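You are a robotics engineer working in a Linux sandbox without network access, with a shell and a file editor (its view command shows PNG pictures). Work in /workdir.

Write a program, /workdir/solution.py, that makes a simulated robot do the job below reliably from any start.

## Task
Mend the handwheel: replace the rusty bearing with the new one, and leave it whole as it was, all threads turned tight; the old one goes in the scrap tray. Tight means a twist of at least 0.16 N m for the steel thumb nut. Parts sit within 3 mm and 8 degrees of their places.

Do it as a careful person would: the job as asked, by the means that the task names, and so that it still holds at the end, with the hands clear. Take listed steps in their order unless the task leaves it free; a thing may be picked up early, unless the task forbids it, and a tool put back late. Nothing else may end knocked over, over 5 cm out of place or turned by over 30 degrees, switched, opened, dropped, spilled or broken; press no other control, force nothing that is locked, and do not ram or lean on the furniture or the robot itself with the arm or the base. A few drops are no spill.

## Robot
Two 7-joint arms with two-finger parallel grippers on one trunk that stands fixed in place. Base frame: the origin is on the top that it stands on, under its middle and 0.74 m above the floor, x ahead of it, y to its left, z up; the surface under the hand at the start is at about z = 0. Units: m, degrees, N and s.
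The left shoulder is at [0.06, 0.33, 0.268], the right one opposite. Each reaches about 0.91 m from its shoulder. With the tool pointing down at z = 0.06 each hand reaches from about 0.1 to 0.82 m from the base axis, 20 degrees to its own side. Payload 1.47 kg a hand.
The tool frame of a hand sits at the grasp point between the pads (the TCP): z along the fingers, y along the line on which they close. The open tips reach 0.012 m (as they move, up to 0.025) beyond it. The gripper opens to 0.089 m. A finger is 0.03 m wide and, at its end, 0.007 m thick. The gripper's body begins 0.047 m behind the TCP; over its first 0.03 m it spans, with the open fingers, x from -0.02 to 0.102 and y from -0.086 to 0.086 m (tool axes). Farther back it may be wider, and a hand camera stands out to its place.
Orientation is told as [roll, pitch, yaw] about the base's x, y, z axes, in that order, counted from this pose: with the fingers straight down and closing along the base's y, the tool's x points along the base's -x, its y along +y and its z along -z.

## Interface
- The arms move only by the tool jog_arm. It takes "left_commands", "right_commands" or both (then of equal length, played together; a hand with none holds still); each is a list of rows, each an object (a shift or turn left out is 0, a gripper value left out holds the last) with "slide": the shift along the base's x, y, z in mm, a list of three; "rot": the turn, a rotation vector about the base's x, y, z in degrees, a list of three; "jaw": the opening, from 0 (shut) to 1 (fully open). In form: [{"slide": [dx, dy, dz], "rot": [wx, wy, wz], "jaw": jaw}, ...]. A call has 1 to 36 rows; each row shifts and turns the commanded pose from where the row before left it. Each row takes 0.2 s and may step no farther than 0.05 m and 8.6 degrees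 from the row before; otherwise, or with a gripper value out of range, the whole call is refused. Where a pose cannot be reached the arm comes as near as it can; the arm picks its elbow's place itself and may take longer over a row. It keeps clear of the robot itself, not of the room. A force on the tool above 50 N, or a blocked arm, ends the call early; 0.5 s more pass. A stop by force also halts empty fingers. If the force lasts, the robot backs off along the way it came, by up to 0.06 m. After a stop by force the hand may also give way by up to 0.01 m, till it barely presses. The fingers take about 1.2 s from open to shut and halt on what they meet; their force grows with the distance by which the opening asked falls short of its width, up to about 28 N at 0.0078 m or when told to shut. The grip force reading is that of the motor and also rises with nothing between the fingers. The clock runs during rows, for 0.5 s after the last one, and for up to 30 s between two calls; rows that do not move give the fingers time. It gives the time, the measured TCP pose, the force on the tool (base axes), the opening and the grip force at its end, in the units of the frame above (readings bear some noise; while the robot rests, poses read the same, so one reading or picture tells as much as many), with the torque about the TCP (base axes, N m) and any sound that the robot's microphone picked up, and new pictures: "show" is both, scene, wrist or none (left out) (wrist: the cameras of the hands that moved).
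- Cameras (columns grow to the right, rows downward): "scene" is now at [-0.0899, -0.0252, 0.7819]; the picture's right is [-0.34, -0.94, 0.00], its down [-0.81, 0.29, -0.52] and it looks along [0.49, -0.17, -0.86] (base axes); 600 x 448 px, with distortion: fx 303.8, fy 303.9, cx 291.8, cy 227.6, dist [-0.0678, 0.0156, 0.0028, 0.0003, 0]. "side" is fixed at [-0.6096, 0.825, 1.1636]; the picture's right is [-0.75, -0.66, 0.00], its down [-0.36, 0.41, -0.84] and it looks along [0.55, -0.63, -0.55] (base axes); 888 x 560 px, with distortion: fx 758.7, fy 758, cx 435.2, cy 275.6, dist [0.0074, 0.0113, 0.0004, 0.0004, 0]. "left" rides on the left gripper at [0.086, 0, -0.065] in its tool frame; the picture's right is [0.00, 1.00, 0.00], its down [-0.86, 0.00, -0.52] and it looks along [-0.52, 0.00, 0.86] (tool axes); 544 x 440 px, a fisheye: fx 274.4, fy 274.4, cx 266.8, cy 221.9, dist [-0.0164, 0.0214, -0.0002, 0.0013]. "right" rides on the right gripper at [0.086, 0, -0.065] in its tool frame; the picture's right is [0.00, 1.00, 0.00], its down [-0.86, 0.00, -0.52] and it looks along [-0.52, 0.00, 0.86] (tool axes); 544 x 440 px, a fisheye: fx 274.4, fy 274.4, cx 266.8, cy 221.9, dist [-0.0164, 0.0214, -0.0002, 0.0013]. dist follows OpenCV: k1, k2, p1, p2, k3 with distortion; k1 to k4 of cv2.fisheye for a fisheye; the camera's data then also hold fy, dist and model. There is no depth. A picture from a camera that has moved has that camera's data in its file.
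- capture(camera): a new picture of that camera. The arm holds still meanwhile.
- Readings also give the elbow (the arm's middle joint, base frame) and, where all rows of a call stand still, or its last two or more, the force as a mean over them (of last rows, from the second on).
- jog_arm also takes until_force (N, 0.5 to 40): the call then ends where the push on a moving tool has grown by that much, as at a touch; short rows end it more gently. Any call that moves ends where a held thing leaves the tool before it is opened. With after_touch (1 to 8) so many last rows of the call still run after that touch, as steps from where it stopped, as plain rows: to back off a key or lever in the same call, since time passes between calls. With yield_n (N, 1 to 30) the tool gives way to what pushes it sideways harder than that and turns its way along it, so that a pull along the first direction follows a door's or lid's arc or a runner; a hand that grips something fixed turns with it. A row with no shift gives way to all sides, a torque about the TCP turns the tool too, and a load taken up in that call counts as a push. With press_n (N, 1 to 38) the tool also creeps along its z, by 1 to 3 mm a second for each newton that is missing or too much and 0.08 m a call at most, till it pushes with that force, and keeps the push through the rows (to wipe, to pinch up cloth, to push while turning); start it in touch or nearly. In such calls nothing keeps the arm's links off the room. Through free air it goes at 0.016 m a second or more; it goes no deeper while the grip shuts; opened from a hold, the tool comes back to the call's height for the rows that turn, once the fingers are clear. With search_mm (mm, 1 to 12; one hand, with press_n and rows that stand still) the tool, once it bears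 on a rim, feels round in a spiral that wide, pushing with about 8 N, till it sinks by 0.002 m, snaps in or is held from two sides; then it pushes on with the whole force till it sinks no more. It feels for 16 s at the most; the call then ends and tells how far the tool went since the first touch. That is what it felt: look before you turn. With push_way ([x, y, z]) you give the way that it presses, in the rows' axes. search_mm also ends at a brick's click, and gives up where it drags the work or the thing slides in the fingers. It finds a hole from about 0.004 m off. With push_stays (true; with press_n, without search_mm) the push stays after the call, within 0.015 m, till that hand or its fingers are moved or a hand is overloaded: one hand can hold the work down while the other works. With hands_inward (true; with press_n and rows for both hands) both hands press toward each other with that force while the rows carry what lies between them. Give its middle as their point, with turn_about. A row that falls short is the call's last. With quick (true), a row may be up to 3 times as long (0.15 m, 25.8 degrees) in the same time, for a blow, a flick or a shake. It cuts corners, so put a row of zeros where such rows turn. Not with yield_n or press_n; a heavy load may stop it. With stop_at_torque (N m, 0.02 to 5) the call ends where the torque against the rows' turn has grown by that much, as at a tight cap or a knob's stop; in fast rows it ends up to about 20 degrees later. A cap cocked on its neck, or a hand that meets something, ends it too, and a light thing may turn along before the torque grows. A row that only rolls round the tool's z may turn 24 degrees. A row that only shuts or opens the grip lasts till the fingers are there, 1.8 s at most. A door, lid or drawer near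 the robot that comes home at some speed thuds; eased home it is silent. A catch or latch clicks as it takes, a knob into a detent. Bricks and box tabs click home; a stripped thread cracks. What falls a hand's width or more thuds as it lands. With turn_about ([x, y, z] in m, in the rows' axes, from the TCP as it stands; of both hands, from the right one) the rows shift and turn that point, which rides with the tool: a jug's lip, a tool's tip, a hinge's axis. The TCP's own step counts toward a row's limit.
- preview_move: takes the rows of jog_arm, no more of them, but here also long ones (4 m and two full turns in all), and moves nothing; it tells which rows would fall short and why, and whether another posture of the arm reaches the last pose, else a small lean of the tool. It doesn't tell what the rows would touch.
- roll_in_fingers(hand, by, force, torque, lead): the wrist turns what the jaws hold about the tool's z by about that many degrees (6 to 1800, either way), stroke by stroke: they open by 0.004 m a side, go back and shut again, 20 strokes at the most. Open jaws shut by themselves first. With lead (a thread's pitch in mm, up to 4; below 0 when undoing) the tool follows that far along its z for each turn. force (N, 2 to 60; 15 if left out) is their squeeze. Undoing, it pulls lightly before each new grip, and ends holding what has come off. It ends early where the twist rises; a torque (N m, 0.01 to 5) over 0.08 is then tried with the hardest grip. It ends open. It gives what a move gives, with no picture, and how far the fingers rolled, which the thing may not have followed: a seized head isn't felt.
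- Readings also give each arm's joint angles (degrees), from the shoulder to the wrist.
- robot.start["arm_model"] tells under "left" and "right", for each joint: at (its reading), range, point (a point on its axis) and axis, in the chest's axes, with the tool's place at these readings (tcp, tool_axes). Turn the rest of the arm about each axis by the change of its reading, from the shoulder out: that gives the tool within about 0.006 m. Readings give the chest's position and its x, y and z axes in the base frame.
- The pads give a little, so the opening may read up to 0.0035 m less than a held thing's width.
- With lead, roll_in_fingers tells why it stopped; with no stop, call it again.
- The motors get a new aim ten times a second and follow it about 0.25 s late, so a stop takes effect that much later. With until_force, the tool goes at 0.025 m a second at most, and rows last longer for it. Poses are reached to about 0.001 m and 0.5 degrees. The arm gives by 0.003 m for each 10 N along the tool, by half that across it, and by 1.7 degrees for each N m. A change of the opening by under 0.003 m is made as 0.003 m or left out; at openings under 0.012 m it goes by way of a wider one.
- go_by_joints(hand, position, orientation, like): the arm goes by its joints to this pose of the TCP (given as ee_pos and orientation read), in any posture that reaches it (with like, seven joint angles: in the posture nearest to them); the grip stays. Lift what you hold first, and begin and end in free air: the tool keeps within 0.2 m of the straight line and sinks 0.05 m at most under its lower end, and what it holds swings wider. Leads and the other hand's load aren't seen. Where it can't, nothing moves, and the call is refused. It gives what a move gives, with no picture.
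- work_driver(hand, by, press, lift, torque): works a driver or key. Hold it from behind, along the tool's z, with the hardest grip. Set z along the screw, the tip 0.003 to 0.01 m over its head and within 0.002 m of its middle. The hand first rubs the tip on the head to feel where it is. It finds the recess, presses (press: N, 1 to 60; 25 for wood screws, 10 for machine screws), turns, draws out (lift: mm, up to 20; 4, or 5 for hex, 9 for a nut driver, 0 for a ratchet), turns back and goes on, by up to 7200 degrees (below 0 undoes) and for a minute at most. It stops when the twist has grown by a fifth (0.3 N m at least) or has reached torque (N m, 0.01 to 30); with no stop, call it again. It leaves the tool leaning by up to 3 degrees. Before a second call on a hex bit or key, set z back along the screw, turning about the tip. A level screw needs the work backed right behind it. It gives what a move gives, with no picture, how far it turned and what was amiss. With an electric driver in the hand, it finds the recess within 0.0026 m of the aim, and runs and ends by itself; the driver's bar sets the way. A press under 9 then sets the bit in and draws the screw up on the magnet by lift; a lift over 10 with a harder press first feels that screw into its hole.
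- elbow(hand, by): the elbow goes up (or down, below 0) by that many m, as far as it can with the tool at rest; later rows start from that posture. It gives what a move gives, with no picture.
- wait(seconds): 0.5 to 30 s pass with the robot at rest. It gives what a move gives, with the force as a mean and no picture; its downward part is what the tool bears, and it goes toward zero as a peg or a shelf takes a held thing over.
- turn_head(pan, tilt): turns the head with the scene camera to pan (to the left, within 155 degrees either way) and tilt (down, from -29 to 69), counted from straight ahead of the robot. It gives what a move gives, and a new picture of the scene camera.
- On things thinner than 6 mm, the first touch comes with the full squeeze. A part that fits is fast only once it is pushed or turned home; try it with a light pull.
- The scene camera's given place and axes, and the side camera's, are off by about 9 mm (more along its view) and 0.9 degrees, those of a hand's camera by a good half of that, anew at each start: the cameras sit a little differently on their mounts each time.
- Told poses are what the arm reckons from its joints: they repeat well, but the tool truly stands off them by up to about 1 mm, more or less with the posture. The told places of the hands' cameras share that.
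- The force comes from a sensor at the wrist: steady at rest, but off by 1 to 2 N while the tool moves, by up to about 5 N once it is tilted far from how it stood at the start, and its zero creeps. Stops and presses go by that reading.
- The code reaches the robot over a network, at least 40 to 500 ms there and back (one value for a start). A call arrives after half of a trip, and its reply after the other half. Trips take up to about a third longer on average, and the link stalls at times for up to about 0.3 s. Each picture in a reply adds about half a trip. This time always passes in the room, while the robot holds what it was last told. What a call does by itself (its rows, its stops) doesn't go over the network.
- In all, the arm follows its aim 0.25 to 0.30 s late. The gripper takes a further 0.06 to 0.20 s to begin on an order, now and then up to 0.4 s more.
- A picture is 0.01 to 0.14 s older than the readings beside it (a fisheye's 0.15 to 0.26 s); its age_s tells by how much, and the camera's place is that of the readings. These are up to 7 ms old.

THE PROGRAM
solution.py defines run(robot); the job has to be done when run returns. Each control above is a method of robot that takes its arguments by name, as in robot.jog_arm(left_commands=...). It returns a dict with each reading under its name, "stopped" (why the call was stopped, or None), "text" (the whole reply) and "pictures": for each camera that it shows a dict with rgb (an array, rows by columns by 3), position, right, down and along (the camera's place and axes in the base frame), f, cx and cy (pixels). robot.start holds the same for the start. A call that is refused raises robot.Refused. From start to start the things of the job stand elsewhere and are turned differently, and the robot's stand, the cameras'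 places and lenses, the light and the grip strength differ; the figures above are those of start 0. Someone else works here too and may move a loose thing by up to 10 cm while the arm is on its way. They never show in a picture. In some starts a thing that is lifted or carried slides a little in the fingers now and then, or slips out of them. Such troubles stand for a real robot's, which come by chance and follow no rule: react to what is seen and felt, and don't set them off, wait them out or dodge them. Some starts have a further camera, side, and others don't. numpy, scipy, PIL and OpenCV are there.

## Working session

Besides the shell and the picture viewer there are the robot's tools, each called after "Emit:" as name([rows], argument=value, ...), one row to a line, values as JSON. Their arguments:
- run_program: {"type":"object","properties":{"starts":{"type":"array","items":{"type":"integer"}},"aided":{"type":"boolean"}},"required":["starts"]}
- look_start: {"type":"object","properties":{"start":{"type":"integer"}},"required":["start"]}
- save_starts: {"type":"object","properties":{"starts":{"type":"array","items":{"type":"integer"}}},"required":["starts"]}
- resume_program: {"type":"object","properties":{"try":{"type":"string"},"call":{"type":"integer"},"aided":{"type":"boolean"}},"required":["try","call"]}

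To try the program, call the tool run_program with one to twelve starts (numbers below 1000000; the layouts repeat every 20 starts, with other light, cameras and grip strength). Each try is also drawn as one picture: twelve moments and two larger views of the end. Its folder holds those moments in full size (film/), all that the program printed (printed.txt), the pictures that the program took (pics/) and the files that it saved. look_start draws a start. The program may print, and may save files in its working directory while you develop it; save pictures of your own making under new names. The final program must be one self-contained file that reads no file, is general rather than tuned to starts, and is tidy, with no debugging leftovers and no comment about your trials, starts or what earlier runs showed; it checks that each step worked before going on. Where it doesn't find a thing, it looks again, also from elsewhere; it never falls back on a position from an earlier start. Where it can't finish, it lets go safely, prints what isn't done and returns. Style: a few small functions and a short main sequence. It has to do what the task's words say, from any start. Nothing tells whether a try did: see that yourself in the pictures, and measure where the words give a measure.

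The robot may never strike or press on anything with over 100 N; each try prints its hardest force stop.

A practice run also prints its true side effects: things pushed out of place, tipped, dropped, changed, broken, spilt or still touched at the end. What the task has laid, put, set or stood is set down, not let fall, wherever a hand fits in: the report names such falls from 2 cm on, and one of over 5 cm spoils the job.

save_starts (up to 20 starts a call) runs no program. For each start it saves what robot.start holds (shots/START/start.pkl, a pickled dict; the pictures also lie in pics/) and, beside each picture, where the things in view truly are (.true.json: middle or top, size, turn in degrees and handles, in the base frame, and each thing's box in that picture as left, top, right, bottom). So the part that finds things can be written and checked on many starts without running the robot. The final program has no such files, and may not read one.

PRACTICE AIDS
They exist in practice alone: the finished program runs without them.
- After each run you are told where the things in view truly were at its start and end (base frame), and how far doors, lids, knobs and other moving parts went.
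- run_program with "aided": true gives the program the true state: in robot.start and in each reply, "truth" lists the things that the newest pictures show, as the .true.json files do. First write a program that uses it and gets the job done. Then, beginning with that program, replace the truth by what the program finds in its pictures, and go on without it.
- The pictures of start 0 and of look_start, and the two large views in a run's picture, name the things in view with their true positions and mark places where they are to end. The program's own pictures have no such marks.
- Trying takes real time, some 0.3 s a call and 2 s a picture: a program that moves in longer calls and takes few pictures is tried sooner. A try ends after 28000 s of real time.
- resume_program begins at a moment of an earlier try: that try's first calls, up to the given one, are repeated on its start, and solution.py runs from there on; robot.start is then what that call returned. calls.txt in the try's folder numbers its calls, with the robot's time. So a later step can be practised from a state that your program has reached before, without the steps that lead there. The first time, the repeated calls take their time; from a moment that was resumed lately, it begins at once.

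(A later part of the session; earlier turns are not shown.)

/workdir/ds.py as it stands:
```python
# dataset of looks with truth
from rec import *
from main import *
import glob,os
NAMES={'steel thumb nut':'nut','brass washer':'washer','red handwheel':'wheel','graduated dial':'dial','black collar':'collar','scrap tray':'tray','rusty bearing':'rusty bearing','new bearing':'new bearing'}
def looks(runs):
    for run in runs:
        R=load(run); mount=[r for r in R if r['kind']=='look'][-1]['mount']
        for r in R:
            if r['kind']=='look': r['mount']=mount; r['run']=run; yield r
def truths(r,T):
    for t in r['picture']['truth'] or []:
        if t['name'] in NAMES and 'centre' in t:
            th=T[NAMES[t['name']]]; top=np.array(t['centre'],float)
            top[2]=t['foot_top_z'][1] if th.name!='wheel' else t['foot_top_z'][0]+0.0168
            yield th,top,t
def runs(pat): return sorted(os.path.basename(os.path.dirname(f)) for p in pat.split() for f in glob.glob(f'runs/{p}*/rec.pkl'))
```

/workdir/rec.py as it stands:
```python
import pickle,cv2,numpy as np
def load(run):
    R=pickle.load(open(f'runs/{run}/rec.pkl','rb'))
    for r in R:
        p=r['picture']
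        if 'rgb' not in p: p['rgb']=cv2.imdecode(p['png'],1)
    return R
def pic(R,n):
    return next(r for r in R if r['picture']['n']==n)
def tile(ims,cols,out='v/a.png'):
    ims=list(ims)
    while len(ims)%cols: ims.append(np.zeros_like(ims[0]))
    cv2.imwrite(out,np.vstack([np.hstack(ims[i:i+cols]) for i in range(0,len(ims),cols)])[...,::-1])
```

```bash
cd /workdir && sed -n 700,1100p main.py
```

```text
        hand.fixed = fixed_heights(views, self.axis, (self.tray, self.new))
        self.open = room(hand.fixed, GRID) > 0.5 * (apart(GRID, self.axis) - 0.3)
        grip = Grip.planned(self.rusty, self.rusty.lean)
        top, yaw = self.plan(grip, self.tray.top + 0.02 * UP)
        hand.travel(grip.hand_for(top, yaw), yaw, grip.lean)
        self.search(self.tray, views=[hand.look()])

    def heights(self, but, on_spindle):
        """Heights of what is in the way of the hand."""
        tray, discs = self.tray, [] if on_spindle else [(self.axis, 0.032, 0.05), (self.axis, 0.009, STUD_TOP)]
        for part in self.things[:-1]:
            if part is not but and not (on_spindle and part.mounted):
                discs.append((part.top, part.radius, part.top[2] + (0.008 if part is self.wheel else 0)))
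        if self.wheel is not but:
            crank = self.wheel.top + heading(self.wheel.turn) @ [0.0622, 0, 0.052]
            discs.append((crank, 0.01, crank[2]))
        walls = box(tray.top, tray.turn, [0.056, 0.046]) & ~box(tray.top, tray.turn, [0.049, 0.039])
        return np.max([self.hand.fixed, tray.height * walls, *(z * disc(middle, radius) for middle, radius, z in discs)], axis=0)

    def plan(self, grip, tops, yaws=None, on_spindle=False, leans=()):
        """Of these places for a part's top, the one and the yaw with most room that the arm reaches easily."""
        self.hand.unwind()
        part, tops, leans = grip.part, np.reshape(tops, (-1, 3)), (grip.lean, *leans)
        hull = [(hand_points(grip.gap) - grip.point) @ attitude(0, lean).T for lean in leans]
        if len(tops) > 1:
            hull += [ring(part.radius * share, -part.height, n=20)[:, :3] for share in (0.1, 0.4, 0.7, 1)]
        if yaws is None:
            options = [(top, outward(top) + swing) for top in tops for swing in SWINGS]
        else:
            options = [(top, nearest_turn(yaw, outward(top))) for top in tops for yaw in yaws]
        tops, yaws = (np.array(column) for column in zip(*options))
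        places = grip.hand_for(tops, yaws)
        free = room(self.heights(part, on_spindle), tops[:, None] + np.vstack(hull) @ heading(-yaws)).min(axis=1)
        cost = np.max([strain(places, yaws, lean) for lean in leans], axis=0) + 0.04 * apart(tops, self.axis)
        cost -= np.interp(free, [0, 0.03, 0.06], [0, 0.03, 0.036])
        for place, yaw in self.hand.shunned:
            cost += 0.03 * (apart(places, place) < 0.04) * (abs(yaws - yaw) < 35)
        for i in np.argsort(cost + (free <= CELL))[:12]:
            if free[i] > CELL and all(self.hand.route(places[i], yaws[i], lean) for lean in leans):
                return tops[i], yaws[i]
        raise NoRoom(f"the hand finds no room for the {part.name}")

    def clear_of_stud(self, part):
        return self.axis + (STUD_TOP + 0.012 + part.height) * UP

    def hover(self, grip, part):
        """Come over a loose part and see it from close by, following it if it has been moved."""
        hand, part.upturned = self.hand, False
        for _ in range(10):
            yaws = outward(self.axis) + SWINGS + part.turn - part.first_turn if part is self.dial else None
            yaw = self.plan(grip, part.top, yaws if part.round else [part.turn])[1]
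            hand.travel(grip.hand_for(part.top, yaw), yaw, grip.lean)
            if self.sight(part):
                hand.move(grip.hand_for(part.top + 0.04 * UP, yaw), yaw, grip.lean)
                view = self.sight(part)
                if view and part.underside:
                    part.upturned, part.top = view.side_up(part)
                if view:
                    return yaw if part.round else nearest_turn(part.turn, yaw)
        raise Trouble(f"the {part.name} is not where it seems to be")

    def reach(self, part, lean=0.0, yaws=None):
        """Bring the open fingers round a part."""
        hand, grip = self.hand, Grip.planned(part, lean)
        hand.jog([jaws(part.width + 0.016)])
        if part.mounted:
            yaw = self.plan(grip, part.top, yaws if part.round else [part.turn], on_spindle=True)[1]
            hand.travel(grip.hand_for(part.top, yaw), yaw, lean)
        else:
            yaw = self.hover(grip, part)
        above = self.clear_of_stud(part) if part.mounted else part.top + 0.012 * UP
        hand.move(grip.hand_for(above + part.depth * UP, yaw), yaw, lean)
        place = grip.hand_for(part.top, yaw)
        hand.feel(place + 0.006 * UP, 5, 0.005) or hand.feel(place, 4)
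        if hand.place[2] > place[2] + 0.003:
            hand.shun(place, yaw)

    def lift(self, part):
        """Lift the held part, feeling its way if it is on the spindle."""
        hand = self.hand
        if part.mounted:
            clear = self.clear_of_stud(part)
            if all(hand.feel(hand.place + clear - hand.held_top(), 12, 0.005) for _ in range(5)):
                raise Trouble(f"the {part.name} sticks on the spindle")
            part.mounted = False
        hand.move(np.r_[hand.place[:2], TRAVEL], hand.yaw, hand.lean)

    def pick(self, part):
        """Take a part; one that lies too tight for the right lean is moved to a free spot first."""
        if part is self.nut and part.mounted:
            return self.unscrew(part)
        for lean in dict.fromkeys([part.lean, 0, -20, 30, 45] if part.round else [0]):
            try:
                self.reach(part, lean)
            except NoRoom:
                continue
            self.hand.hold(part)
            if lean != part.lean or part.upturned:
                self.take_afresh(part, "lay upside down" if part.upturned else "had to be moved first")
            if part is self.dial:
                self.read_dial(part)
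            return self.lift(part)
        raise NoRoom(f"the hand finds no room round the {part.name}")

    def read_dial(self, dial):
        """See how the held dial is turned; the first reading tells how it has to go back."""
        turn = self.hand.look().numerals(dial, dial.top)
        self.hand.grip.twist = turn - self.hand.yaw
        if dial.first_turn is None:
            dial.first_turn = turn

    def lower_onto(self, top, yaw):
        """Lower the held part till it rests; tells whether it did so with its top at this place."""
        hand = self.hand
        hand.move(hand.grip.hand_for(top + 0.03 * UP, yaw), yaw, hand.grip.lean)
        touched = hand.feel(hand.grip.hand_for(top - 0.005 * UP, yaw), 3, 0.002)
        if hand.held_top()[2] > top[2] + 0.003:
            hand.check_grip()
        return touched and hand.held_top()[2] < top[2] + 0.005

    def park(self, part):
        """Set the held part down on a free bit of the table, the right way up."""
        hand = self.hand
        region = disc(self.axis, 0.32) & (GRID[..., 0] > 0.1) & ~disc(RIGHT_SHOULDER, 0.24) & ~disc(self.tray.top, 0.07)
        spots = GRID[::8, ::8][region[::8, ::8]] + part.height * UP
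        for _ in range(3):
            top, yaw = self.plan(hand.grip, spots, leans=ROCK if part.upturned else ())
            hand.travel(hand.grip.hand_for(top, yaw), yaw, hand.grip.lean)
            hand.check_grip()
            if self.lower_onto(top, yaw):
                hand.let_go()
                part.top[2] = part.height
                return part.upturned and self.turn_over(part, yaw)
            hand.fixed[disc(top, part.radius + 0.02)] += 0.03
        raise Trouble(f"the {part.name} finds no rest on the table")

    def turn_over(self, part, yaw):
        """Give the part under the hand two quarter turns, standing it on its edge in between."""
        hand, foot, part.upturned = self.hand, np.r_[part.top[:2], 0], False
        for height, aside in (part.height / 2, 0.005), (part.radius, -0.008):
            part.top = foot + height * UP
            grip = Grip(part, np.array([aside, 0, tip_reach(part.width) - 0.003]), ROCK[0], 0)
            hand.move(grip.hand_for(part.top + 0.04 * UP, yaw), yaw, grip.lean)
            hand.feel(grip.hand_for(part.top, yaw), 4)
            hand.hold(part)
            grip.lean = ROCK[1]
            hand.travel(grip.hand_for(foot, yaw), yaw, grip.lean)
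            hand.move(grip.hand_for(foot + 0.045 * UP, yaw), yaw, grip.lean)
            hand.feel(grip.hand_for(foot, yaw), 3, 0.002)
            hand.jog([jaws(hand.part_with().width + 0.016)])
            hand.move(hand.place + 0.04 * UP, yaw, grip.lean)
        hand.move(foot + 0.1 * UP, yaw, 0)

    def scrap(self, part):
        """Set the held part down in the tray."""
        hand, tray = self.hand, self.tray
        for _ in range(3):
            top, yaw = self.plan(hand.grip, np.r_[tray.top[:2], TRAY_FLOOR + part.height])
            hand.travel(hand.grip.hand_for(top, yaw), yaw, hand.grip.lean)
            if hand.check_grip().match(tray, tray.top) > 0.2 and self.lower_onto(top, yaw):
                hand.let_go()
                return self.check_scrapped(part)
            self.search(tray)
        raise Trouble(f"the {part.name} does not go into the tray")

    def check_scrapped(self, part):
        views = [self.hand.look()]
        self.search(self.tray, views=views)
        self.search(part, TRAY_FLOOR + part.height, views)
        if not self.in_tray(part):
            raise Mishap(f"the {part.name} lies outside the tray")

    def in_tray(self, part):
        return np.all(abs((part.top - self.tray.top) @ heading(self.tray.turn))[:2] < [0.04, 0.03])

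    def thread_over(self, part, top, yaw, force):
        """Slide the held part down the spindle till its top is at this place; tells whether it got there."""
        hand = self.hand
        hand.travel(hand.grip.hand_for(top, yaw), yaw, hand.grip.lean)
        for drop in 0, 0.006:
            hand.check_grip()
            hand.move(hand.grip.hand_for(self.clear_of_stud(part) - drop * UP, yaw), yaw, hand.grip.lean)
        part.mounted = True
        for search in {}, {"search_mm": 4}, {}, {"search_mm": 4}, {}:
            hand.feel(hand.place + top - 0.005 * UP - hand.held_top(), force)
            if hand.held_top()[2] < top[2] + 0.004:
                return True
            hand.jog([{}] * 3, press_n=8, push_way=[0, 0, -1], **search)
        return False

    def take_afresh(self, part, why):
        """Set the held part down, so that it can be taken with a new grip."""
        self.lift(part)
        self.park(part)
        raise Mishap(f"the {part.name} {why}")

    def mount(self, part):
        """Put the held part on its seat."""
        hand, top = self.hand, self.axis + part.seat * UP
        keyed = [part.first_turn - hand.grip.twist] if part.keyed else None
        if not self.thread_over(part, top, self.plan(hand.grip, top, keyed, on_spindle=True)[1], 7):
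            self.take_afresh(part, "did not go onto its seat")
        hand.let_go()
        part.top = top

    def nut_is_threaded(self):
        """Try the held nut with a light pull."""
        hand, before = self.hand, self.hand.place[2]
        hand.jog([rise(0.003), {}])
        if hand.place[2] > before + 0.001:
            return False
        hand.jog([rise(-0.003)])
        return True

    def unscrew(self, nut):
        hand, lead = self.hand, LEAD * STROKE / 360
        self.reach(nut, yaws=[outward(self.axis) - STROKE / 2])
        for _ in range(20):
            nut.top = hand.place + hand.axes @ Grip.planned(nut).point
            hand.hold(nut)
            hand.jog([rise(lead)] + roll(STROKE))
            if not self.nut_is_threaded():
                return self.lift(nut)
            hand.grip = None
            hand.jog([jaws(nut.width + 0.012)] + roll(-STROKE))
        raise Trouble("the nut does not come off")

    def start_nut(self, nut):
        """Put the held nut on the stud and turn it till its thread has caught."""
        top, lead = self.axis + (STUD_TOP - 0.003 + nut.height) * UP, LEAD * STROKE / 360
        if self.thread_over(nut, top, outward(self.axis) + STROKE / 2, 3):
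            self.hand.jog([rise(-0.0015)] + roll(-STROKE, 15) + [rise(0.0015 - lead)], stop_at_torque=0.1)
            if self.nut_is_threaded():
                return
        self.take_afresh(nut, "did not catch the thread")

    def tighten(self, nut):
        """Run the nut down, then turn it on in small steps till the wrist feels it tight."""
        hand, middle, seated = self.hand, outward(self.axis), False
        top, hand.grip = np.r_[self.axis[:2], hand.held_top()[2]], None
        hand.jog([jaws(nut.width + 0.012)])
        hand.move(Grip.planned(nut).hand_for(top, 0), hand.yaw, 0)
        for _ in range(20):
            hand.jog([jaws(nut.width + 0.012)] + roll(middle + (60 if seated else STROKE / 2) - hand.yaw) + [{}])
            slack = hand.torque
            hand.jog([jaws(0)])
            if not seated:
                seated = hand.jog([rise(-LEAD * STROKE / 360)] + roll(-STROKE, 15), stop_at_torque=0.08)
                continue
            for _ in range(25):
                hand.jog(roll(-4) + [{}])
                if hand.torque - slack > TIGHT:
                    return hand.jog([jaws(nut.width + 0.012)])
            seated = False
        raise Trouble("the nut does not get tight")

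    def carry(self, part, deliver):
        """Take a part and deliver it; if it gets away, find it and take it again."""
        misses = 0
        for _ in range(10):
            try:
                if not self.hand.grip:
                    self.pick(part)
                return deliver(part)
            except (Mishap, NoRoom) as trouble:
                misses = misses + 1 if isinstance(trouble, Missed) else 0
                loose = part.round and not part.mounted and not self.hand.grip
                if isinstance(trouble, NoRoom) and not loose:
                    raise
                print(f"Trying again: {trouble}.")
                if loose and (isinstance(trouble, NoRoom) or misses > 1):
                    self.free(part)
                if not self.hand.grip:
                    self.recover(part)
        raise Trouble(f"the {part.name} keeps getting away")

    def recover(self, part):
        """Find a part that has got away: it is on the spindle or on the table."""
        self.hand.jog([jaws(part.width + 0.016)])
        on_spindle = self.feel_on_spindle if part.round else self.see_on_spindle
        part.mounted = apart(part.top, self.axis) < 0.03 and on_spindle(part)
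        if not part.mounted:
            self.search(part)

    def inspect(self):
        """Check that the nut is right down and the wheel turned as it was."""
        for part, on_spindle in (self.nut, self.feel_on_spindle), (self.wheel, self.see_on_spindle):
            if not on_spindle(part) or part.top[2] > part.seat:
                raise Trouble(f"the {part.name} is not on its seat")
        if abs(self.wheel.turn - self.wheel.first_turn) > 8:
            raise Trouble("the wheel is not turned as it was")

    def finish(self):
        """Leave whatever is held in a safe place and take the hand away."""
        hand = self.hand
        if hand.grip and not hand.grip.part.mounted:
            self.park(hand.grip.part)
        hand.grip = None
        hand.jog([jaws(hand.gap + 0.012)])
        hand.move(np.r_[hand.place[:2], OVERHEAD], hand.yaw, hand.lean)


def run(robot):
    job = Job(robot)
    stack = [job.washer, job.wheel, job.dial, job.collar]
    steps = [("raise the right arm", raise_right_arm, robot), ("survey the bench", job.survey),
             *((f"take off the {part.name}", job.carry, part, job.park) for part in [job.nut, *stack]),
             ("scrap the rusty bearing", job.carry, job.rusty, job.scrap),
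             *((f"put on the {part.name}", job.carry, part, job.mount) for part in [job.new, *stack[::-1]]),
             ("start the nut", job.carry, job.nut, job.start_nut), ("tighten the nut", job.tighten, job.nut),
             ("inspect the handwheel", job.inspect)]
    try:
        while steps:
            _, action, *arguments = steps[0]
            action(*arguments)
            steps.pop(0)
    except Exception as trouble:
        print(f"Stopped: {trouble}. Not done: {', '.join(step[0] for step in steps)}.")
    try:
        job.finish()
    except (Trouble, robot.Refused) as trouble:
        print(f"The hand could not be taken clear: {trouble}.")
```

```bash
cd /workdir && cat dev.py t33.py lg.sh; cat test_flip.py test_askew.py
```

```text
# ======== development hooks
import pickle, time, traceback
np.set_printoptions(precision=4, suppress=True, linewidth=250)
LOG = open('log.txt', 'w'); _print = print
def print(*a):
    _print(*a, file=LOG, flush=True)
    if not str(a[0]).startswith((' ', '==')): _print(*a)
REC = []; TRUTH = [None]; NAMES = {'nut':'steel thumb nut','washer':'brass washer','wheel':'red handwheel','dial':'graduated dial','collar':'black collar','tray':'scrap tray'}
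def _tru(name, truth=None):
    for t in (truth if truth is not None else TRUTH[0]) or []:
        if t['name'] == NAMES.get(name, name) and 'centre' in t: return t
def _ts(name, truth=None):
    t = _tru(name, truth); return 'TRUE %s yaw %s tilt %s z %s' % (t['centre'], t['yaw'], t['tilt'], t['foot_top_z']) if t else ''
class Spy:
    def __init__(s, robot): s.r = robot; s.start = robot.start; s.Refused = robot.Refused; s.n = 0
    def __getattr__(s, name):
        def call(**kw):
            try: r = getattr(s.r, name)(**kw); s.n += 1
            except s.Refused as e: print('  REFUSED', name, e); raise
            if name == 'capture':
                TRUTH[0] = r.get('truth'); r['pictures']['left']['truth'] = r.get('truth'); r['pictures']['left']['n'] = s.n
            elif name == 'preview_move':
                if 'every row' not in r['text']: print('  #%d preview %s' % (s.n, r['text'][:300].replace('\n', ' ')))
            else:
                rows = kw.get('left_commands', []); opt = ' '.join('%s=%s' % (k, v) for k, v in kw.items() if k not in ('left_commands', 'push_way', 'position', 'orientation', 'like', 'hand'))
                extra = [l for l in r['text'].split('\n') if not l.startswith(('t:', 'left_', 'right_', 'chest', 'head', 'truth', 'left joints', 'right joints'))]
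                print('  #%d %.0fs %s%d %s%s p%s o%s F%s M%s g%.4f J%s %s' % (s.n, r['t'], name[:3], len(rows), opt, ''.join(' jaw%.3f' % (q['jaw'] * .089) for q in rows if 'jaw' in q), r['left_ee_pos'], r['left_orientation'], r['left_force'], r['left_moment'], r['left_finger_gap'], [round(q) for q in r['left_joint angles']], ' '.join(extra).replace('the force on the tool changed by as much as was asked', 'TOUCH').replace('; the commanded pose is now the measured one', '')[:260]))
            return r
        return call
def _wrap(cls, name, after):
    f = getattr(cls, name)
    def g(self, *a, **k):
        return after(f, self, *a, **k)
    setattr(cls, name, g)
def _locate(f, v, thing, top, turn):
    r = f(v, thing, top, turn); print(' LOCATE', thing.name, '#%d' % v.picture['n'], top, '->', r[1], '%.1f m%.2f' % (r[2], r[0]), _ts(thing.name, v.picture['truth']))
    REC.append(dict(kind='locate', name=thing.name, picture=v.picture, mount=v.mount, top=top, turn=turn, result=r)); return r
def _inhand(h, g, before):
    t = _tru(g.part.name)
    if not t: return ''
    mid = before[0] + attitude(0, before[1]).T @ [0, 0, -g.part.height / 2 if g.part.round else 0.0172]
    d = ((t['centre'] - h.place) @ h.axes - mid) * 1000
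    return 'OFF %s%s' % (d.round(1), ' BIG' if np.linalg.norm(d) > 2 or t['tilt'] > 2 else '')
def _check(f, h):
    g = h.grip; before = (g.point.copy(), g.lean); v = f(h); ft = (FIT[0][0] - h.place) @ h.axes
    print(' GRIP', g.part.name, '#%d' % v.picture['n'], 'point', (before[0] * 1000).round(1), 'fit', (ft * 1000).round(1), round(FIT[0][1], 1), 'SLID' if np.linalg.norm(before[0] - g.point) > 0.002 else '', 'lean %.1f -> %.1f' % (before[1], g.lean), 'm%.2f' % v.match(g.part, h.held_top()), 'top', h.held_top(), _ts(g.part.name), _inhand(h, g, before))
    REC.append(dict(kind='grip', name=g.part.name, picture=v.picture, mount=v.mount, place=h.place, axes=h.axes, before=before, after=(g.point.copy(), g.lean))); return v
def _plan(f, j, grip, tops, *a, **k):
    t = time.time(); r = f(j, grip, tops, *a, **k); print(' PLAN', grip.part.name, r[0], 'yaw %.0f swing %.0f' % (r[1], r[1] - outward(r[0])), '%.1fs' % (time.time() - t)); return r
def _say(f, j, *a, **k):
    print('==', f.__name__, *[getattr(x, 'name', '') for x in a]); return f(j, *a, **k)
def _look(f, h):
    v = f(h); REC.append(dict(kind='look', picture=v.picture, mount=v.mount, place=h.place, yaw=h.yaw, lean=h.lean)); return v
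FIT = [None]
def _fit(f, v, *a, **k):
    FIT[0] = f(v, *a, **k); return FIT[0]
_wrap(View, 'fit', _fit); _wrap(View, 'locate', _locate); _wrap(Hand, 'check_grip', _check); _wrap(Job, 'plan', _plan); _wrap(Hand, 'look', _look)
for _n in ('search', 'survey', 'reach', 'lift', 'park', 'scrap', 'mount', 'unscrew', 'start_nut', 'tighten', 'recover', 'finish', 'inspect', 'free', 'drag', 'take_afresh'): _wrap(Job, _n, _say)
def _onsp(f, j, part):
    r = f(j, part); print(' ONSPINDLE', part.name, r, part.top, round(float(part.turn - (part.first_turn or 0)), 1), _ts(part.name)); return r
_wrap(Job, 'see_on_spindle', _onsp); _wrap(Job, 'feel_on_spindle', _onsp)
def _num(f, v, dial, top):
    r = f(v, dial, top); print(' NUMERALS', round(dial.turn, 1), '->', round(r, 1), _ts('dial')); return r
_wrap(View, 'numerals', _num)
_spot = spot
def spot(th, views, bare, region):
    r = _spot(th, views, bare, region); print(' SPOT', th.name, round(r[0], 2), r[1], *{_ts(th.name, v.picture['truth']) for v in views})
    REC.append(dict(kind='spot', name=th.name, ns=[v.picture['n'] for v in views], picture=views[0].picture, region=region, bare=bare, result=r)); return r
_calibrate = calibrate
def calibrate(*a):
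    r = _calibrate(*a); print(' CAL', r[0][:3] * 1000, np.degrees(r[0][3:6]), r[0][6], r[1], r[2], _ts('nut')); return r
_run = run
def run(robot):
    try: _run(Spy(robot))
    finally:
        for r in REC:
            p = r['picture']
            if 'rgb' in p: p['png'] = cv2.imencode('.png', p.pop('rgb'))[1]
        pickle.dump(REC, open('rec.pkl', 'wb'))

_finish = Job.finish
_sys = __import__('sys')
def _carry_tb(f):
    def g(*a, **k):
        try: return f(*a, **k)
        except Exception as e:
            if not isinstance(e, Trouble): print('CRASH', traceback.format_exc())
            raise
    return g
for _n in ('carry', 'survey', 'tighten', 'inspect'): setattr(Job, _n, _carry_tb(getattr(Job, _n)))
_wrap(Hand, 'unwind', lambda f, h: (print('== unwind') if abs(h.joints[2]) > 90 or h.joints[5] < 0 else None, f(h)))
from ds import *
import time,sys
from scipy.optimize import differential_evolution
np.set_printoptions(precision=4,suppress=True)
def redness(views, points):
    shown = [view.shows(points) for view in views]
    return sum(seen * view.likeness(RED, points) for seen, view in zip(shown, views)) / (1 + sum(shown))
def tilted_pose(wheel, views, seed):
    points = GRID[::3, ::3][disc(wheel.top, 0.25)[::3, ::3]] + np.arange(0.01, 0.16, 0.008)[:, None, None] * UP
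    middle = points[redness(views, points) > 0.6].mean(axis=0)
    views = [view for view in views if view.shows(middle + ring(0.07)[:, :3]).mean() > 0.7]
    def misfit(x):
        tops, frames = x[:3].T, Rotation.from_euler("xyz", x[3:].T, degrees=True).as_matrix()
        red = redness(views, tops[:, None] + wheel.outline[:76, :3] @ frames.transpose(0, 2, 1)).mean(axis=1)
        return -red * np.mean([view.contrast(wheel.outline, tops, frames, 3) for view in views], axis=0)
    bounds = [*zip(middle - 0.03, middle + 0.03), (-50, 50), (-50, 50), (-60, 60)]
    r = differential_evolution(misfit, bounds, vectorized=True, updating="deferred", polish=False, seed=seed, tol=0.002)
    F=Rotation.from_euler("xyz", r.x[3:], degrees=True).as_matrix()
    print(len(views),middle,r.x,r.nit,'%.2f'%r.fun,r.x[:3]+0.0172*F[:,2],'tilt %.1f'%np.degrees(np.arccos(F[2,2])), redness(views, r.x[:3]+(wheel.outline[:76,:3]@F.T)[None]).mean())
R=load('033_start58'); L=[r for r in R if r['kind']=='look' and r['picture']['n']>122]
V=[View(r['picture'],r['mount']) for r in L]
w=make_things()[2]; w.top=np.array([0.232,-0.13,0.19])
for seed in range(4):
    t=time.time(); tilted_pose(w,V,seed); print(time.time()-t)
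#!/bin/bash
# lg.sh run from-pattern nlines
grep -A${3:-30} ${4:+-B$4} -m${5:-1} -e "$2" runs/$1/log.txt | sed 's/ J\[[^]]*\]//; s/stopped in row \([0-9]*\) (left hand): /S\1 /; s/; the commanded pose now lies.*//; s/until_force/uf/' | cut -c1-${W:-200}


# ======== test: turn parts over on purpose, then fetch them
_wrap(Job, 'turn_over', _say)
def _su(f, v, part):
    r = f(v, part); print(' SIDE', part.name, '#%d' % v.picture['n'], r, _ts(part.name)); return r
_wrap(View, 'side_up', _su)
def _flip(job, part):
    def deliver(part):
        yaw = job.plan(job.hand.grip, GRID[::8, ::8][(disc(job.axis, 0.32) & (GRID[..., 0] > 0.1))[::8, ::8]] + part.height * UP, leans=ROCK)
        top, yaw = yaw; hand = job.hand
        hand.travel(hand.grip.hand_for(top, yaw), yaw, hand.grip.lean); hand.check_grip(); job.lower_onto(top, yaw); hand.let_go(); job.turn_over(part, yaw)
    job.carry(part, deliver); job.hand.look(); print('PUT', _ts(part.name))
    job.recover(part); job.carry(part, job.park); job.hand.look(); print('FETCHED', _ts(part.name))
def _run(robot):
    job = Job(robot); raise_right_arm(robot); job.survey()
    try:
        _flip(job, job.nut)
        for part in job.washer, job.wheel: job.carry(part, job.park)
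        _flip(job, job.dial)
    except Trouble as t:
        print('FAILED', t)


# ======== test: put parts down askew and fetch them again
def _park_open(job): return job.park
def _put(job, part, how):
    hand = job.hand
    if how == 'edge':
        job.carry(part, _park_open(job)); g = Grip.planned(part, -45); yaw = job.plan(g, part.top)[1]
        hand.jog([jaws(part.width + 0.02)]); hand.travel(g.hand_for(part.top, yaw), yaw, -45); hand.move(g.hand_for(part.top + 0.03 * UP, yaw), yaw, -45)
        hand.feel(g.hand_for(part.top, yaw), 4); hand.hold(part); job.lift(part)
        top, yaw = job.plan(Grip.planned(part, 45), GRID[::8, ::8][(disc(job.axis, 0.25) & (GRID[..., 0] > 0.2) & ~disc(job.tray.top, 0.1))[::8, ::8]] + 0.02 * UP)
        hand.travel(top, yaw, 45); hand.move(np.r_[top[:2], 0.08], yaw, 45); hand.feel(np.r_[top[:2], 0.01], 2, 0.002)
    else:
        job.pick(part)
        base, r = {'plate': (job.axis, 0.04), 'tray': (job.tray.top, 0.05), 'rim': (job.wheel.top, 0.068), 'spoke': (job.wheel.top, 0.04)}[how]
        best = None
        H = job.heights(part, False)
        for a in (0, 90, 180, 270):
            a += {'tray': job.tray.turn, 'plate': 0}.get(how, job.wheel.turn + 40)
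            rr = r + (0.005 if how == 'tray' and (a - job.tray.turn) % 180 < 1 else -0.005 * (how == 'tray')) + 0.55 * part.radius * (how != 'spoke')
            p = np.r_[base[:2], 0] + heading(a)[:, 0] * rr
            f = room(H, p + heading(a)[:, 0] * 0.05) - 0.1 * apart(p, np.array([0.3, 0.0]))
            if best is None or f > best[0]: best = f, p
        top, yaw = job.plan(hand.grip, best[1] + 0.09 * UP)
        hand.travel(hand.grip.hand_for(top, yaw), yaw, hand.grip.lean); hand.move(hand.grip.hand_for(top + 0.02 * UP, yaw), yaw, hand.grip.lean)
        hand.feel(hand.grip.hand_for(top - 0.08 * UP, yaw), 2, 0.003)
    hand.let_go(); hand.look(); print('PUT', part.name, how, _ts(part.name))
def _run(robot):
    job = Job(robot); raise_right_arm(robot); job.survey()
    for part in job.nut, job.washer, job.wheel, job.dial, job.collar: job.carry(part, job.park)
    k = int(abs(job.new.top[1]) * 1000) % 4
    cases = [('edge', job.collar), ('plate', job.nut), ('tray', job.new), ('rim', job.washer), ('spoke', job.collar), ('edge', job.nut), ('plate', job.collar), ('edge', job.new), ('rim', job.collar), ('tray', job.nut), ('plate', job.washer), ('edge', job.washer)]
    for how, part in (cases * 2)[3 * k:3 * k + 4]:
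        try:
            _put(job, part, how)
        except Trouble as t:
            print('setup failed', how, part.name, t)
            if job.hand.grip: job.park(part)
            else: job.recover(part)
            continue
        try:
            job.recover(part); job.carry(part, job.park); job.hand.look(); print('FETCHED', _ts(part.name))
        except Trouble as t:
            print('FAILED', t, _ts(part.name)); return
```

```bash
cd /workdir && sed -i 's/bounds = \[\*zip(middle - 0.03, middle + 0.03), /bounds = [*zip(middle[:2] - 0.04, middle[:2] + 0.04), (0.01, 0.17), /' t33.py && python3 t33.py; grep -n "CAL" runs/033_start58/log.txt runs/033_start62/log.txt | cut -c1-220; cat ds.py; cat off.py
```

```text
4 [ 0.2272 -0.1404  0.1001] [  0.2284  -0.1341   0.1371  23.9627 -19.9462  -3.1092] 54 -4.75 [ 0.2226 -0.1408  0.1519] tilt 30.8 0.664132375080093
1.255307674407959
4 [ 0.2272 -0.1404  0.1001] [  0.2276  -0.1347   0.1353  25.1257 -19.0077  -5.4885] 66 -4.77 [ 0.2218 -0.1415  0.15  ] tilt 31.1 0.6926988579483648
1.4510304927825928
4 [ 0.2272 -0.1404  0.1001] [  0.2274  -0.1347   0.1352  25.2619 -19.2662  -5.2752] 58 -4.77 [ 0.2216 -0.1416  0.1498] tilt 31.4 0.692306230457527
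1.3090815544128418
4 [ 0.2272 -0.1404  0.1001] [  0.2283  -0.1341   0.137   23.8011 -19.9544  -3.2184] 52 -4.76 [ 0.2225 -0.1408  0.1518] tilt 30.7 0.6642147334159304
1.2059025764465332
runs/033_start58/log.txt:15: CAL [ 2.0303 -2.0888  4.4301] [ 0.0446 -0.2134 -0.081 ] 0.0014924930149217948 [ 0.2314 -0.1305  0.    ] 0.18853913257873955 TRUE [0.232, -0.13, 0.136] yaw -90.0 tilt 0 z [0.128, 0.145]
runs/033_start58/log.txt:16: CAL [ 2.0943 -2.0124  4.7047] [ 0.064  -0.2295 -0.0894] 0.00040818115193410795 [ 0.2314 -0.1305  0.    ] 0.15602901802818891 TRUE [0.232, -0.13, 0.136] yaw -90.0 tilt 0 z [0.128, 0.145]
runs/033_start62/log.txt:15: CAL [ -3.53     5.7965 -15.0394] [0.1009 0.4197 0.1604] -0.0024833795734792276 [0.282 0.07  0.   ] 0.21508390335230843 TRUE [0.282, 0.07, 0.136] yaw -90.0 tilt 0 z [0.128, 0.145]
runs/033_start62/log.txt:16: CAL [ -3.6639   5.7232 -15.4091] [0.0831 0.4571 0.1749] -0.0013693722354844173 [0.2821 0.07   0.    ] 0.17438943254637707 TRUE [0.282, 0.07, 0.136] yaw -90.0 tilt 0 z [0.128, 0.145]
# dataset of looks with truth
from rec import *
from main import *
import glob,os
NAMES={'steel thumb nut':'nut','brass washer':'washer','red handwheel':'wheel','graduated dial':'dial','black collar':'collar','scrap tray':'tray','rusty bearing':'rusty bearing','new bearing':'new bearing'}
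def looks(runs):
    for run in runs:
        R=load(run); mount=[r for r in R if r['kind']=='look'][-1]['mount']
        for r in R:
            if r['kind']=='look': r['mount']=mount; r['run']=run; yield r
def truths(r,T):
    for t in r['picture']['truth'] or []:
        if t['name'] in NAMES and 'centre' in t:
            th=T[NAMES[t['name']]]; top=np.array(t['centre'],float)
            top[2]=t['foot_top_z'][1] if th.name!='wheel' else t['foot_top_z'][0]+0.0168
            yield th,top,t
def runs(pat): return sorted(os.path.basename(os.path.dirname(f)) for p in pat.split() for f in glob.glob(f'runs/{p}*/rec.pkl'))
from ds import *
class FakeRobot:
    start=pickle.load(open('shots/0/start.pkl','rb'))
def offjob(run,n):
    R=load(run); L=[r for r in R if r['kind']=='look']; mount=L[-1]['mount']
    V=[View(r['picture'],mount) for r in L if r['lean']<5][:7]
    job=Job(FakeRobot()); T={t.name:t for t in job.things}
    for v in V:
        for th,top,t in truths(dict(picture=v.picture),T): th.top=top; th.turn=t['yaw']+90*(th.name in('wheel',))
    job.axis=job.nut.top*[1,1,0]
    for p in job.things[:6]: p.top=job.axis+p.seat*UP
    job.hand.fixed=fixed_heights(V,job.axis,(job.tray,job.new))
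    job.open=room(job.hand.fixed, GRID) > 0.5 * (apart(GRID, job.axis) - 0.3)
    for r in L:
        if r['picture']['n']<=n:
            for th,top,t in truths(r,T):
                if top[2]<0.04: th.top=top; th.turn=t['yaw']+90*(th.name in('wheel',))
    for p in job.things[:6]: p.mounted=apart(p.top,job.axis)<0.01
    return job
```

```bash
cd /workdir && grep -n "^==\|Trying\|Stopped" runs/033_start58/log.txt | tail -20; W=230 ./lg.sh 033_start58 "left the tool" 14 8; tail -5 runs/033_start58/calls.txt | cut -c1-200
```

```text
2:== survey
4:== search wheel 
18:== search tray
23:== search new bearing
31:== search tray
33:== unscrew nut
34:== reach nut
89:== lift nut
92:== park nut
100:== reach washer 
108:== lift washer
111:== park washer
119:== reach wheel 
127:== lift wheel
130:Trying again: the wheel slipped out of the fingers.
131:== recover wheel
135:== search wheel
173:Stopped: the wheel is nowhere to be seen. Not done: take off the wheel, take off the dial, take off the collar, scrap the rusty bearing, put on the new bearing, put on the collar, put on the dial, put on the wheel, put on the washer, start the nut, tighten the nut, inspect the handwheel.
174:== finish
 PLAN wheel [ 0.2314 -0.1305  0.1128] yaw 0 swing -110 0.2s
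  #112 187s jog24  p[0.2429, -0.1299, 0.2105] o[0.0, 0.0, 0.5] F[0.2, 0.0, -0.2] M[0.0, 0.02, -0.01] g0.0497 
  #113 188s jog2  p[0.2433, -0.1306, 0.1905] o[0.0, 0.0, 0.0] F[0.1, -0.2, 0.0] M[0.03, 0.01, 0.0] g0.0497 
  #114 191s jog12 uf=5 p[0.2435, -0.1305, 0.1318] o[0.0, 0.0, 0.0] F[0.2, -0.6, 0.0] M[0.08, 0.03, 0.0] g0.0497 
  #115 192s jog2 uf=4 p[0.2428, -0.1304, 0.1263] o[0.0, 0.0, 0.0] F[0.2, -0.3, -0.1] M[0.04, 0.02, 0.0] g0.0497 
  #116 193s jog1  jaw0.000 p[0.2438, -0.1302, 0.1265] o[0.0, -0.1, 0.0] F[2.4, 0.1, 0.7] M[0.03, -0.03, -0.01] g0.0340 
== lift wheel
  #117 196s jog11 uf=12 p[0.2435, -0.1305, 0.1804] o[0.0, -0.1, 0.0] F[0.2, -0.2, -3.0] M[0.03, -0.01, -0.01] g0.0340 
  #118 198s jog2  p[0.2431, -0.1302, 0.2104] o[0.0, 0.0, 0.0] F[-0.1, -0.3, 0.1] M[0.04, -0.01, -0.01] g0.0016 S2 the held thing left the tool
Trying again: the wheel slipped out of the fingers.
== recover wheel
  #119 199s jog1  jaw0.050 p[0.2431, -0.1302, 0.2102] o[0.0, 0.0, 0.0] F[0.0, -0.2, 0.0] M[0.03, 0.01, -0.01] g0.0500 
  #121 201s jog4  p[0.2313, -0.1309, 0.2103] o[-0.1, 0.0, 20.5] F[0.5, -0.2, 0.0] M[0.04, 0.07, -0.01] g0.0500 
 ONSPINDLE wheel False [ 0.2307 -0.1302  0.1967] 0.0 TRUE [0.222, -0.141, 0.154] yaw -83.0 tilt 31 z [0.072, 0.236]
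== search wheel
  #124 203s jog5  p[0.231, -0.1308, 0.3097] o[-0.1, 0.0, 20.5] F[-0.1, -0.1, -0.1] M[0.0, -0.02, -0.01] g0.0500 
  #125 205s jog5  p[0.2008, -0.1396, 0.3105] o[0.2, 25.1, 16.4] F[0.4, -0.3, 0.1] M[0.05, 0.05, -0.04] g0.0500 
 LOCATE wheel #126 [ 0.2992 -0.0886  0.0168] -> [ 0.3004 -0.0946  0.0168] -141.9 m0.36 TRUE [0.222, -0.141, 0.154] yaw -83.0 tilt 31 z [0.072, 0.236]
  #128 208s jog5  p[0.2998, -0.1203, 0.3092] o[0.1, 24.9, 28.0] F[0.3, -0.2, 0.2] M[0.02, 0.03, -0.02] g0.0500 
 LOCATE wheel #129 [ 0.1487 -0.136   0.0168] -> [ 0.1506 -0.1315  0.0168] -4.3 m0.22 TRUE [0.222, -0.141, 0.154] yaw -83.0 tilt 31 z [0.072, 0.236]
  #131 210s jog6  p[0.2992, 0.0009, 0.3105] o[-0.3, 25.0, 36.0] F[0.4, 0.3, 0.1] M[-0.04, 0.04, 0.0] g0.0500 
 LOCATE wheel #132 [ 0.1513 -0.1783  0.0168] -> [ 0.1516 -0.1731  0.0168] -5.6 m0.08 TRUE [0.222, -0.141, 0.154] yaw -83.0 tilt 31 z [0.072, 0.236]
  #134 214s jog10  p[0.3804, -0.2412, 0.3089] o[0.3, 24.8, 29.6] F[0.3, 0.1, 0.0] M[-0.02, 0.03, -0.01] g0.0500 
171 263.1 s jog_arm
172 264.5 s elbow
173 264.6 s capture
174 266.9 s jog_arm
175 268.0 s jog_arm
```

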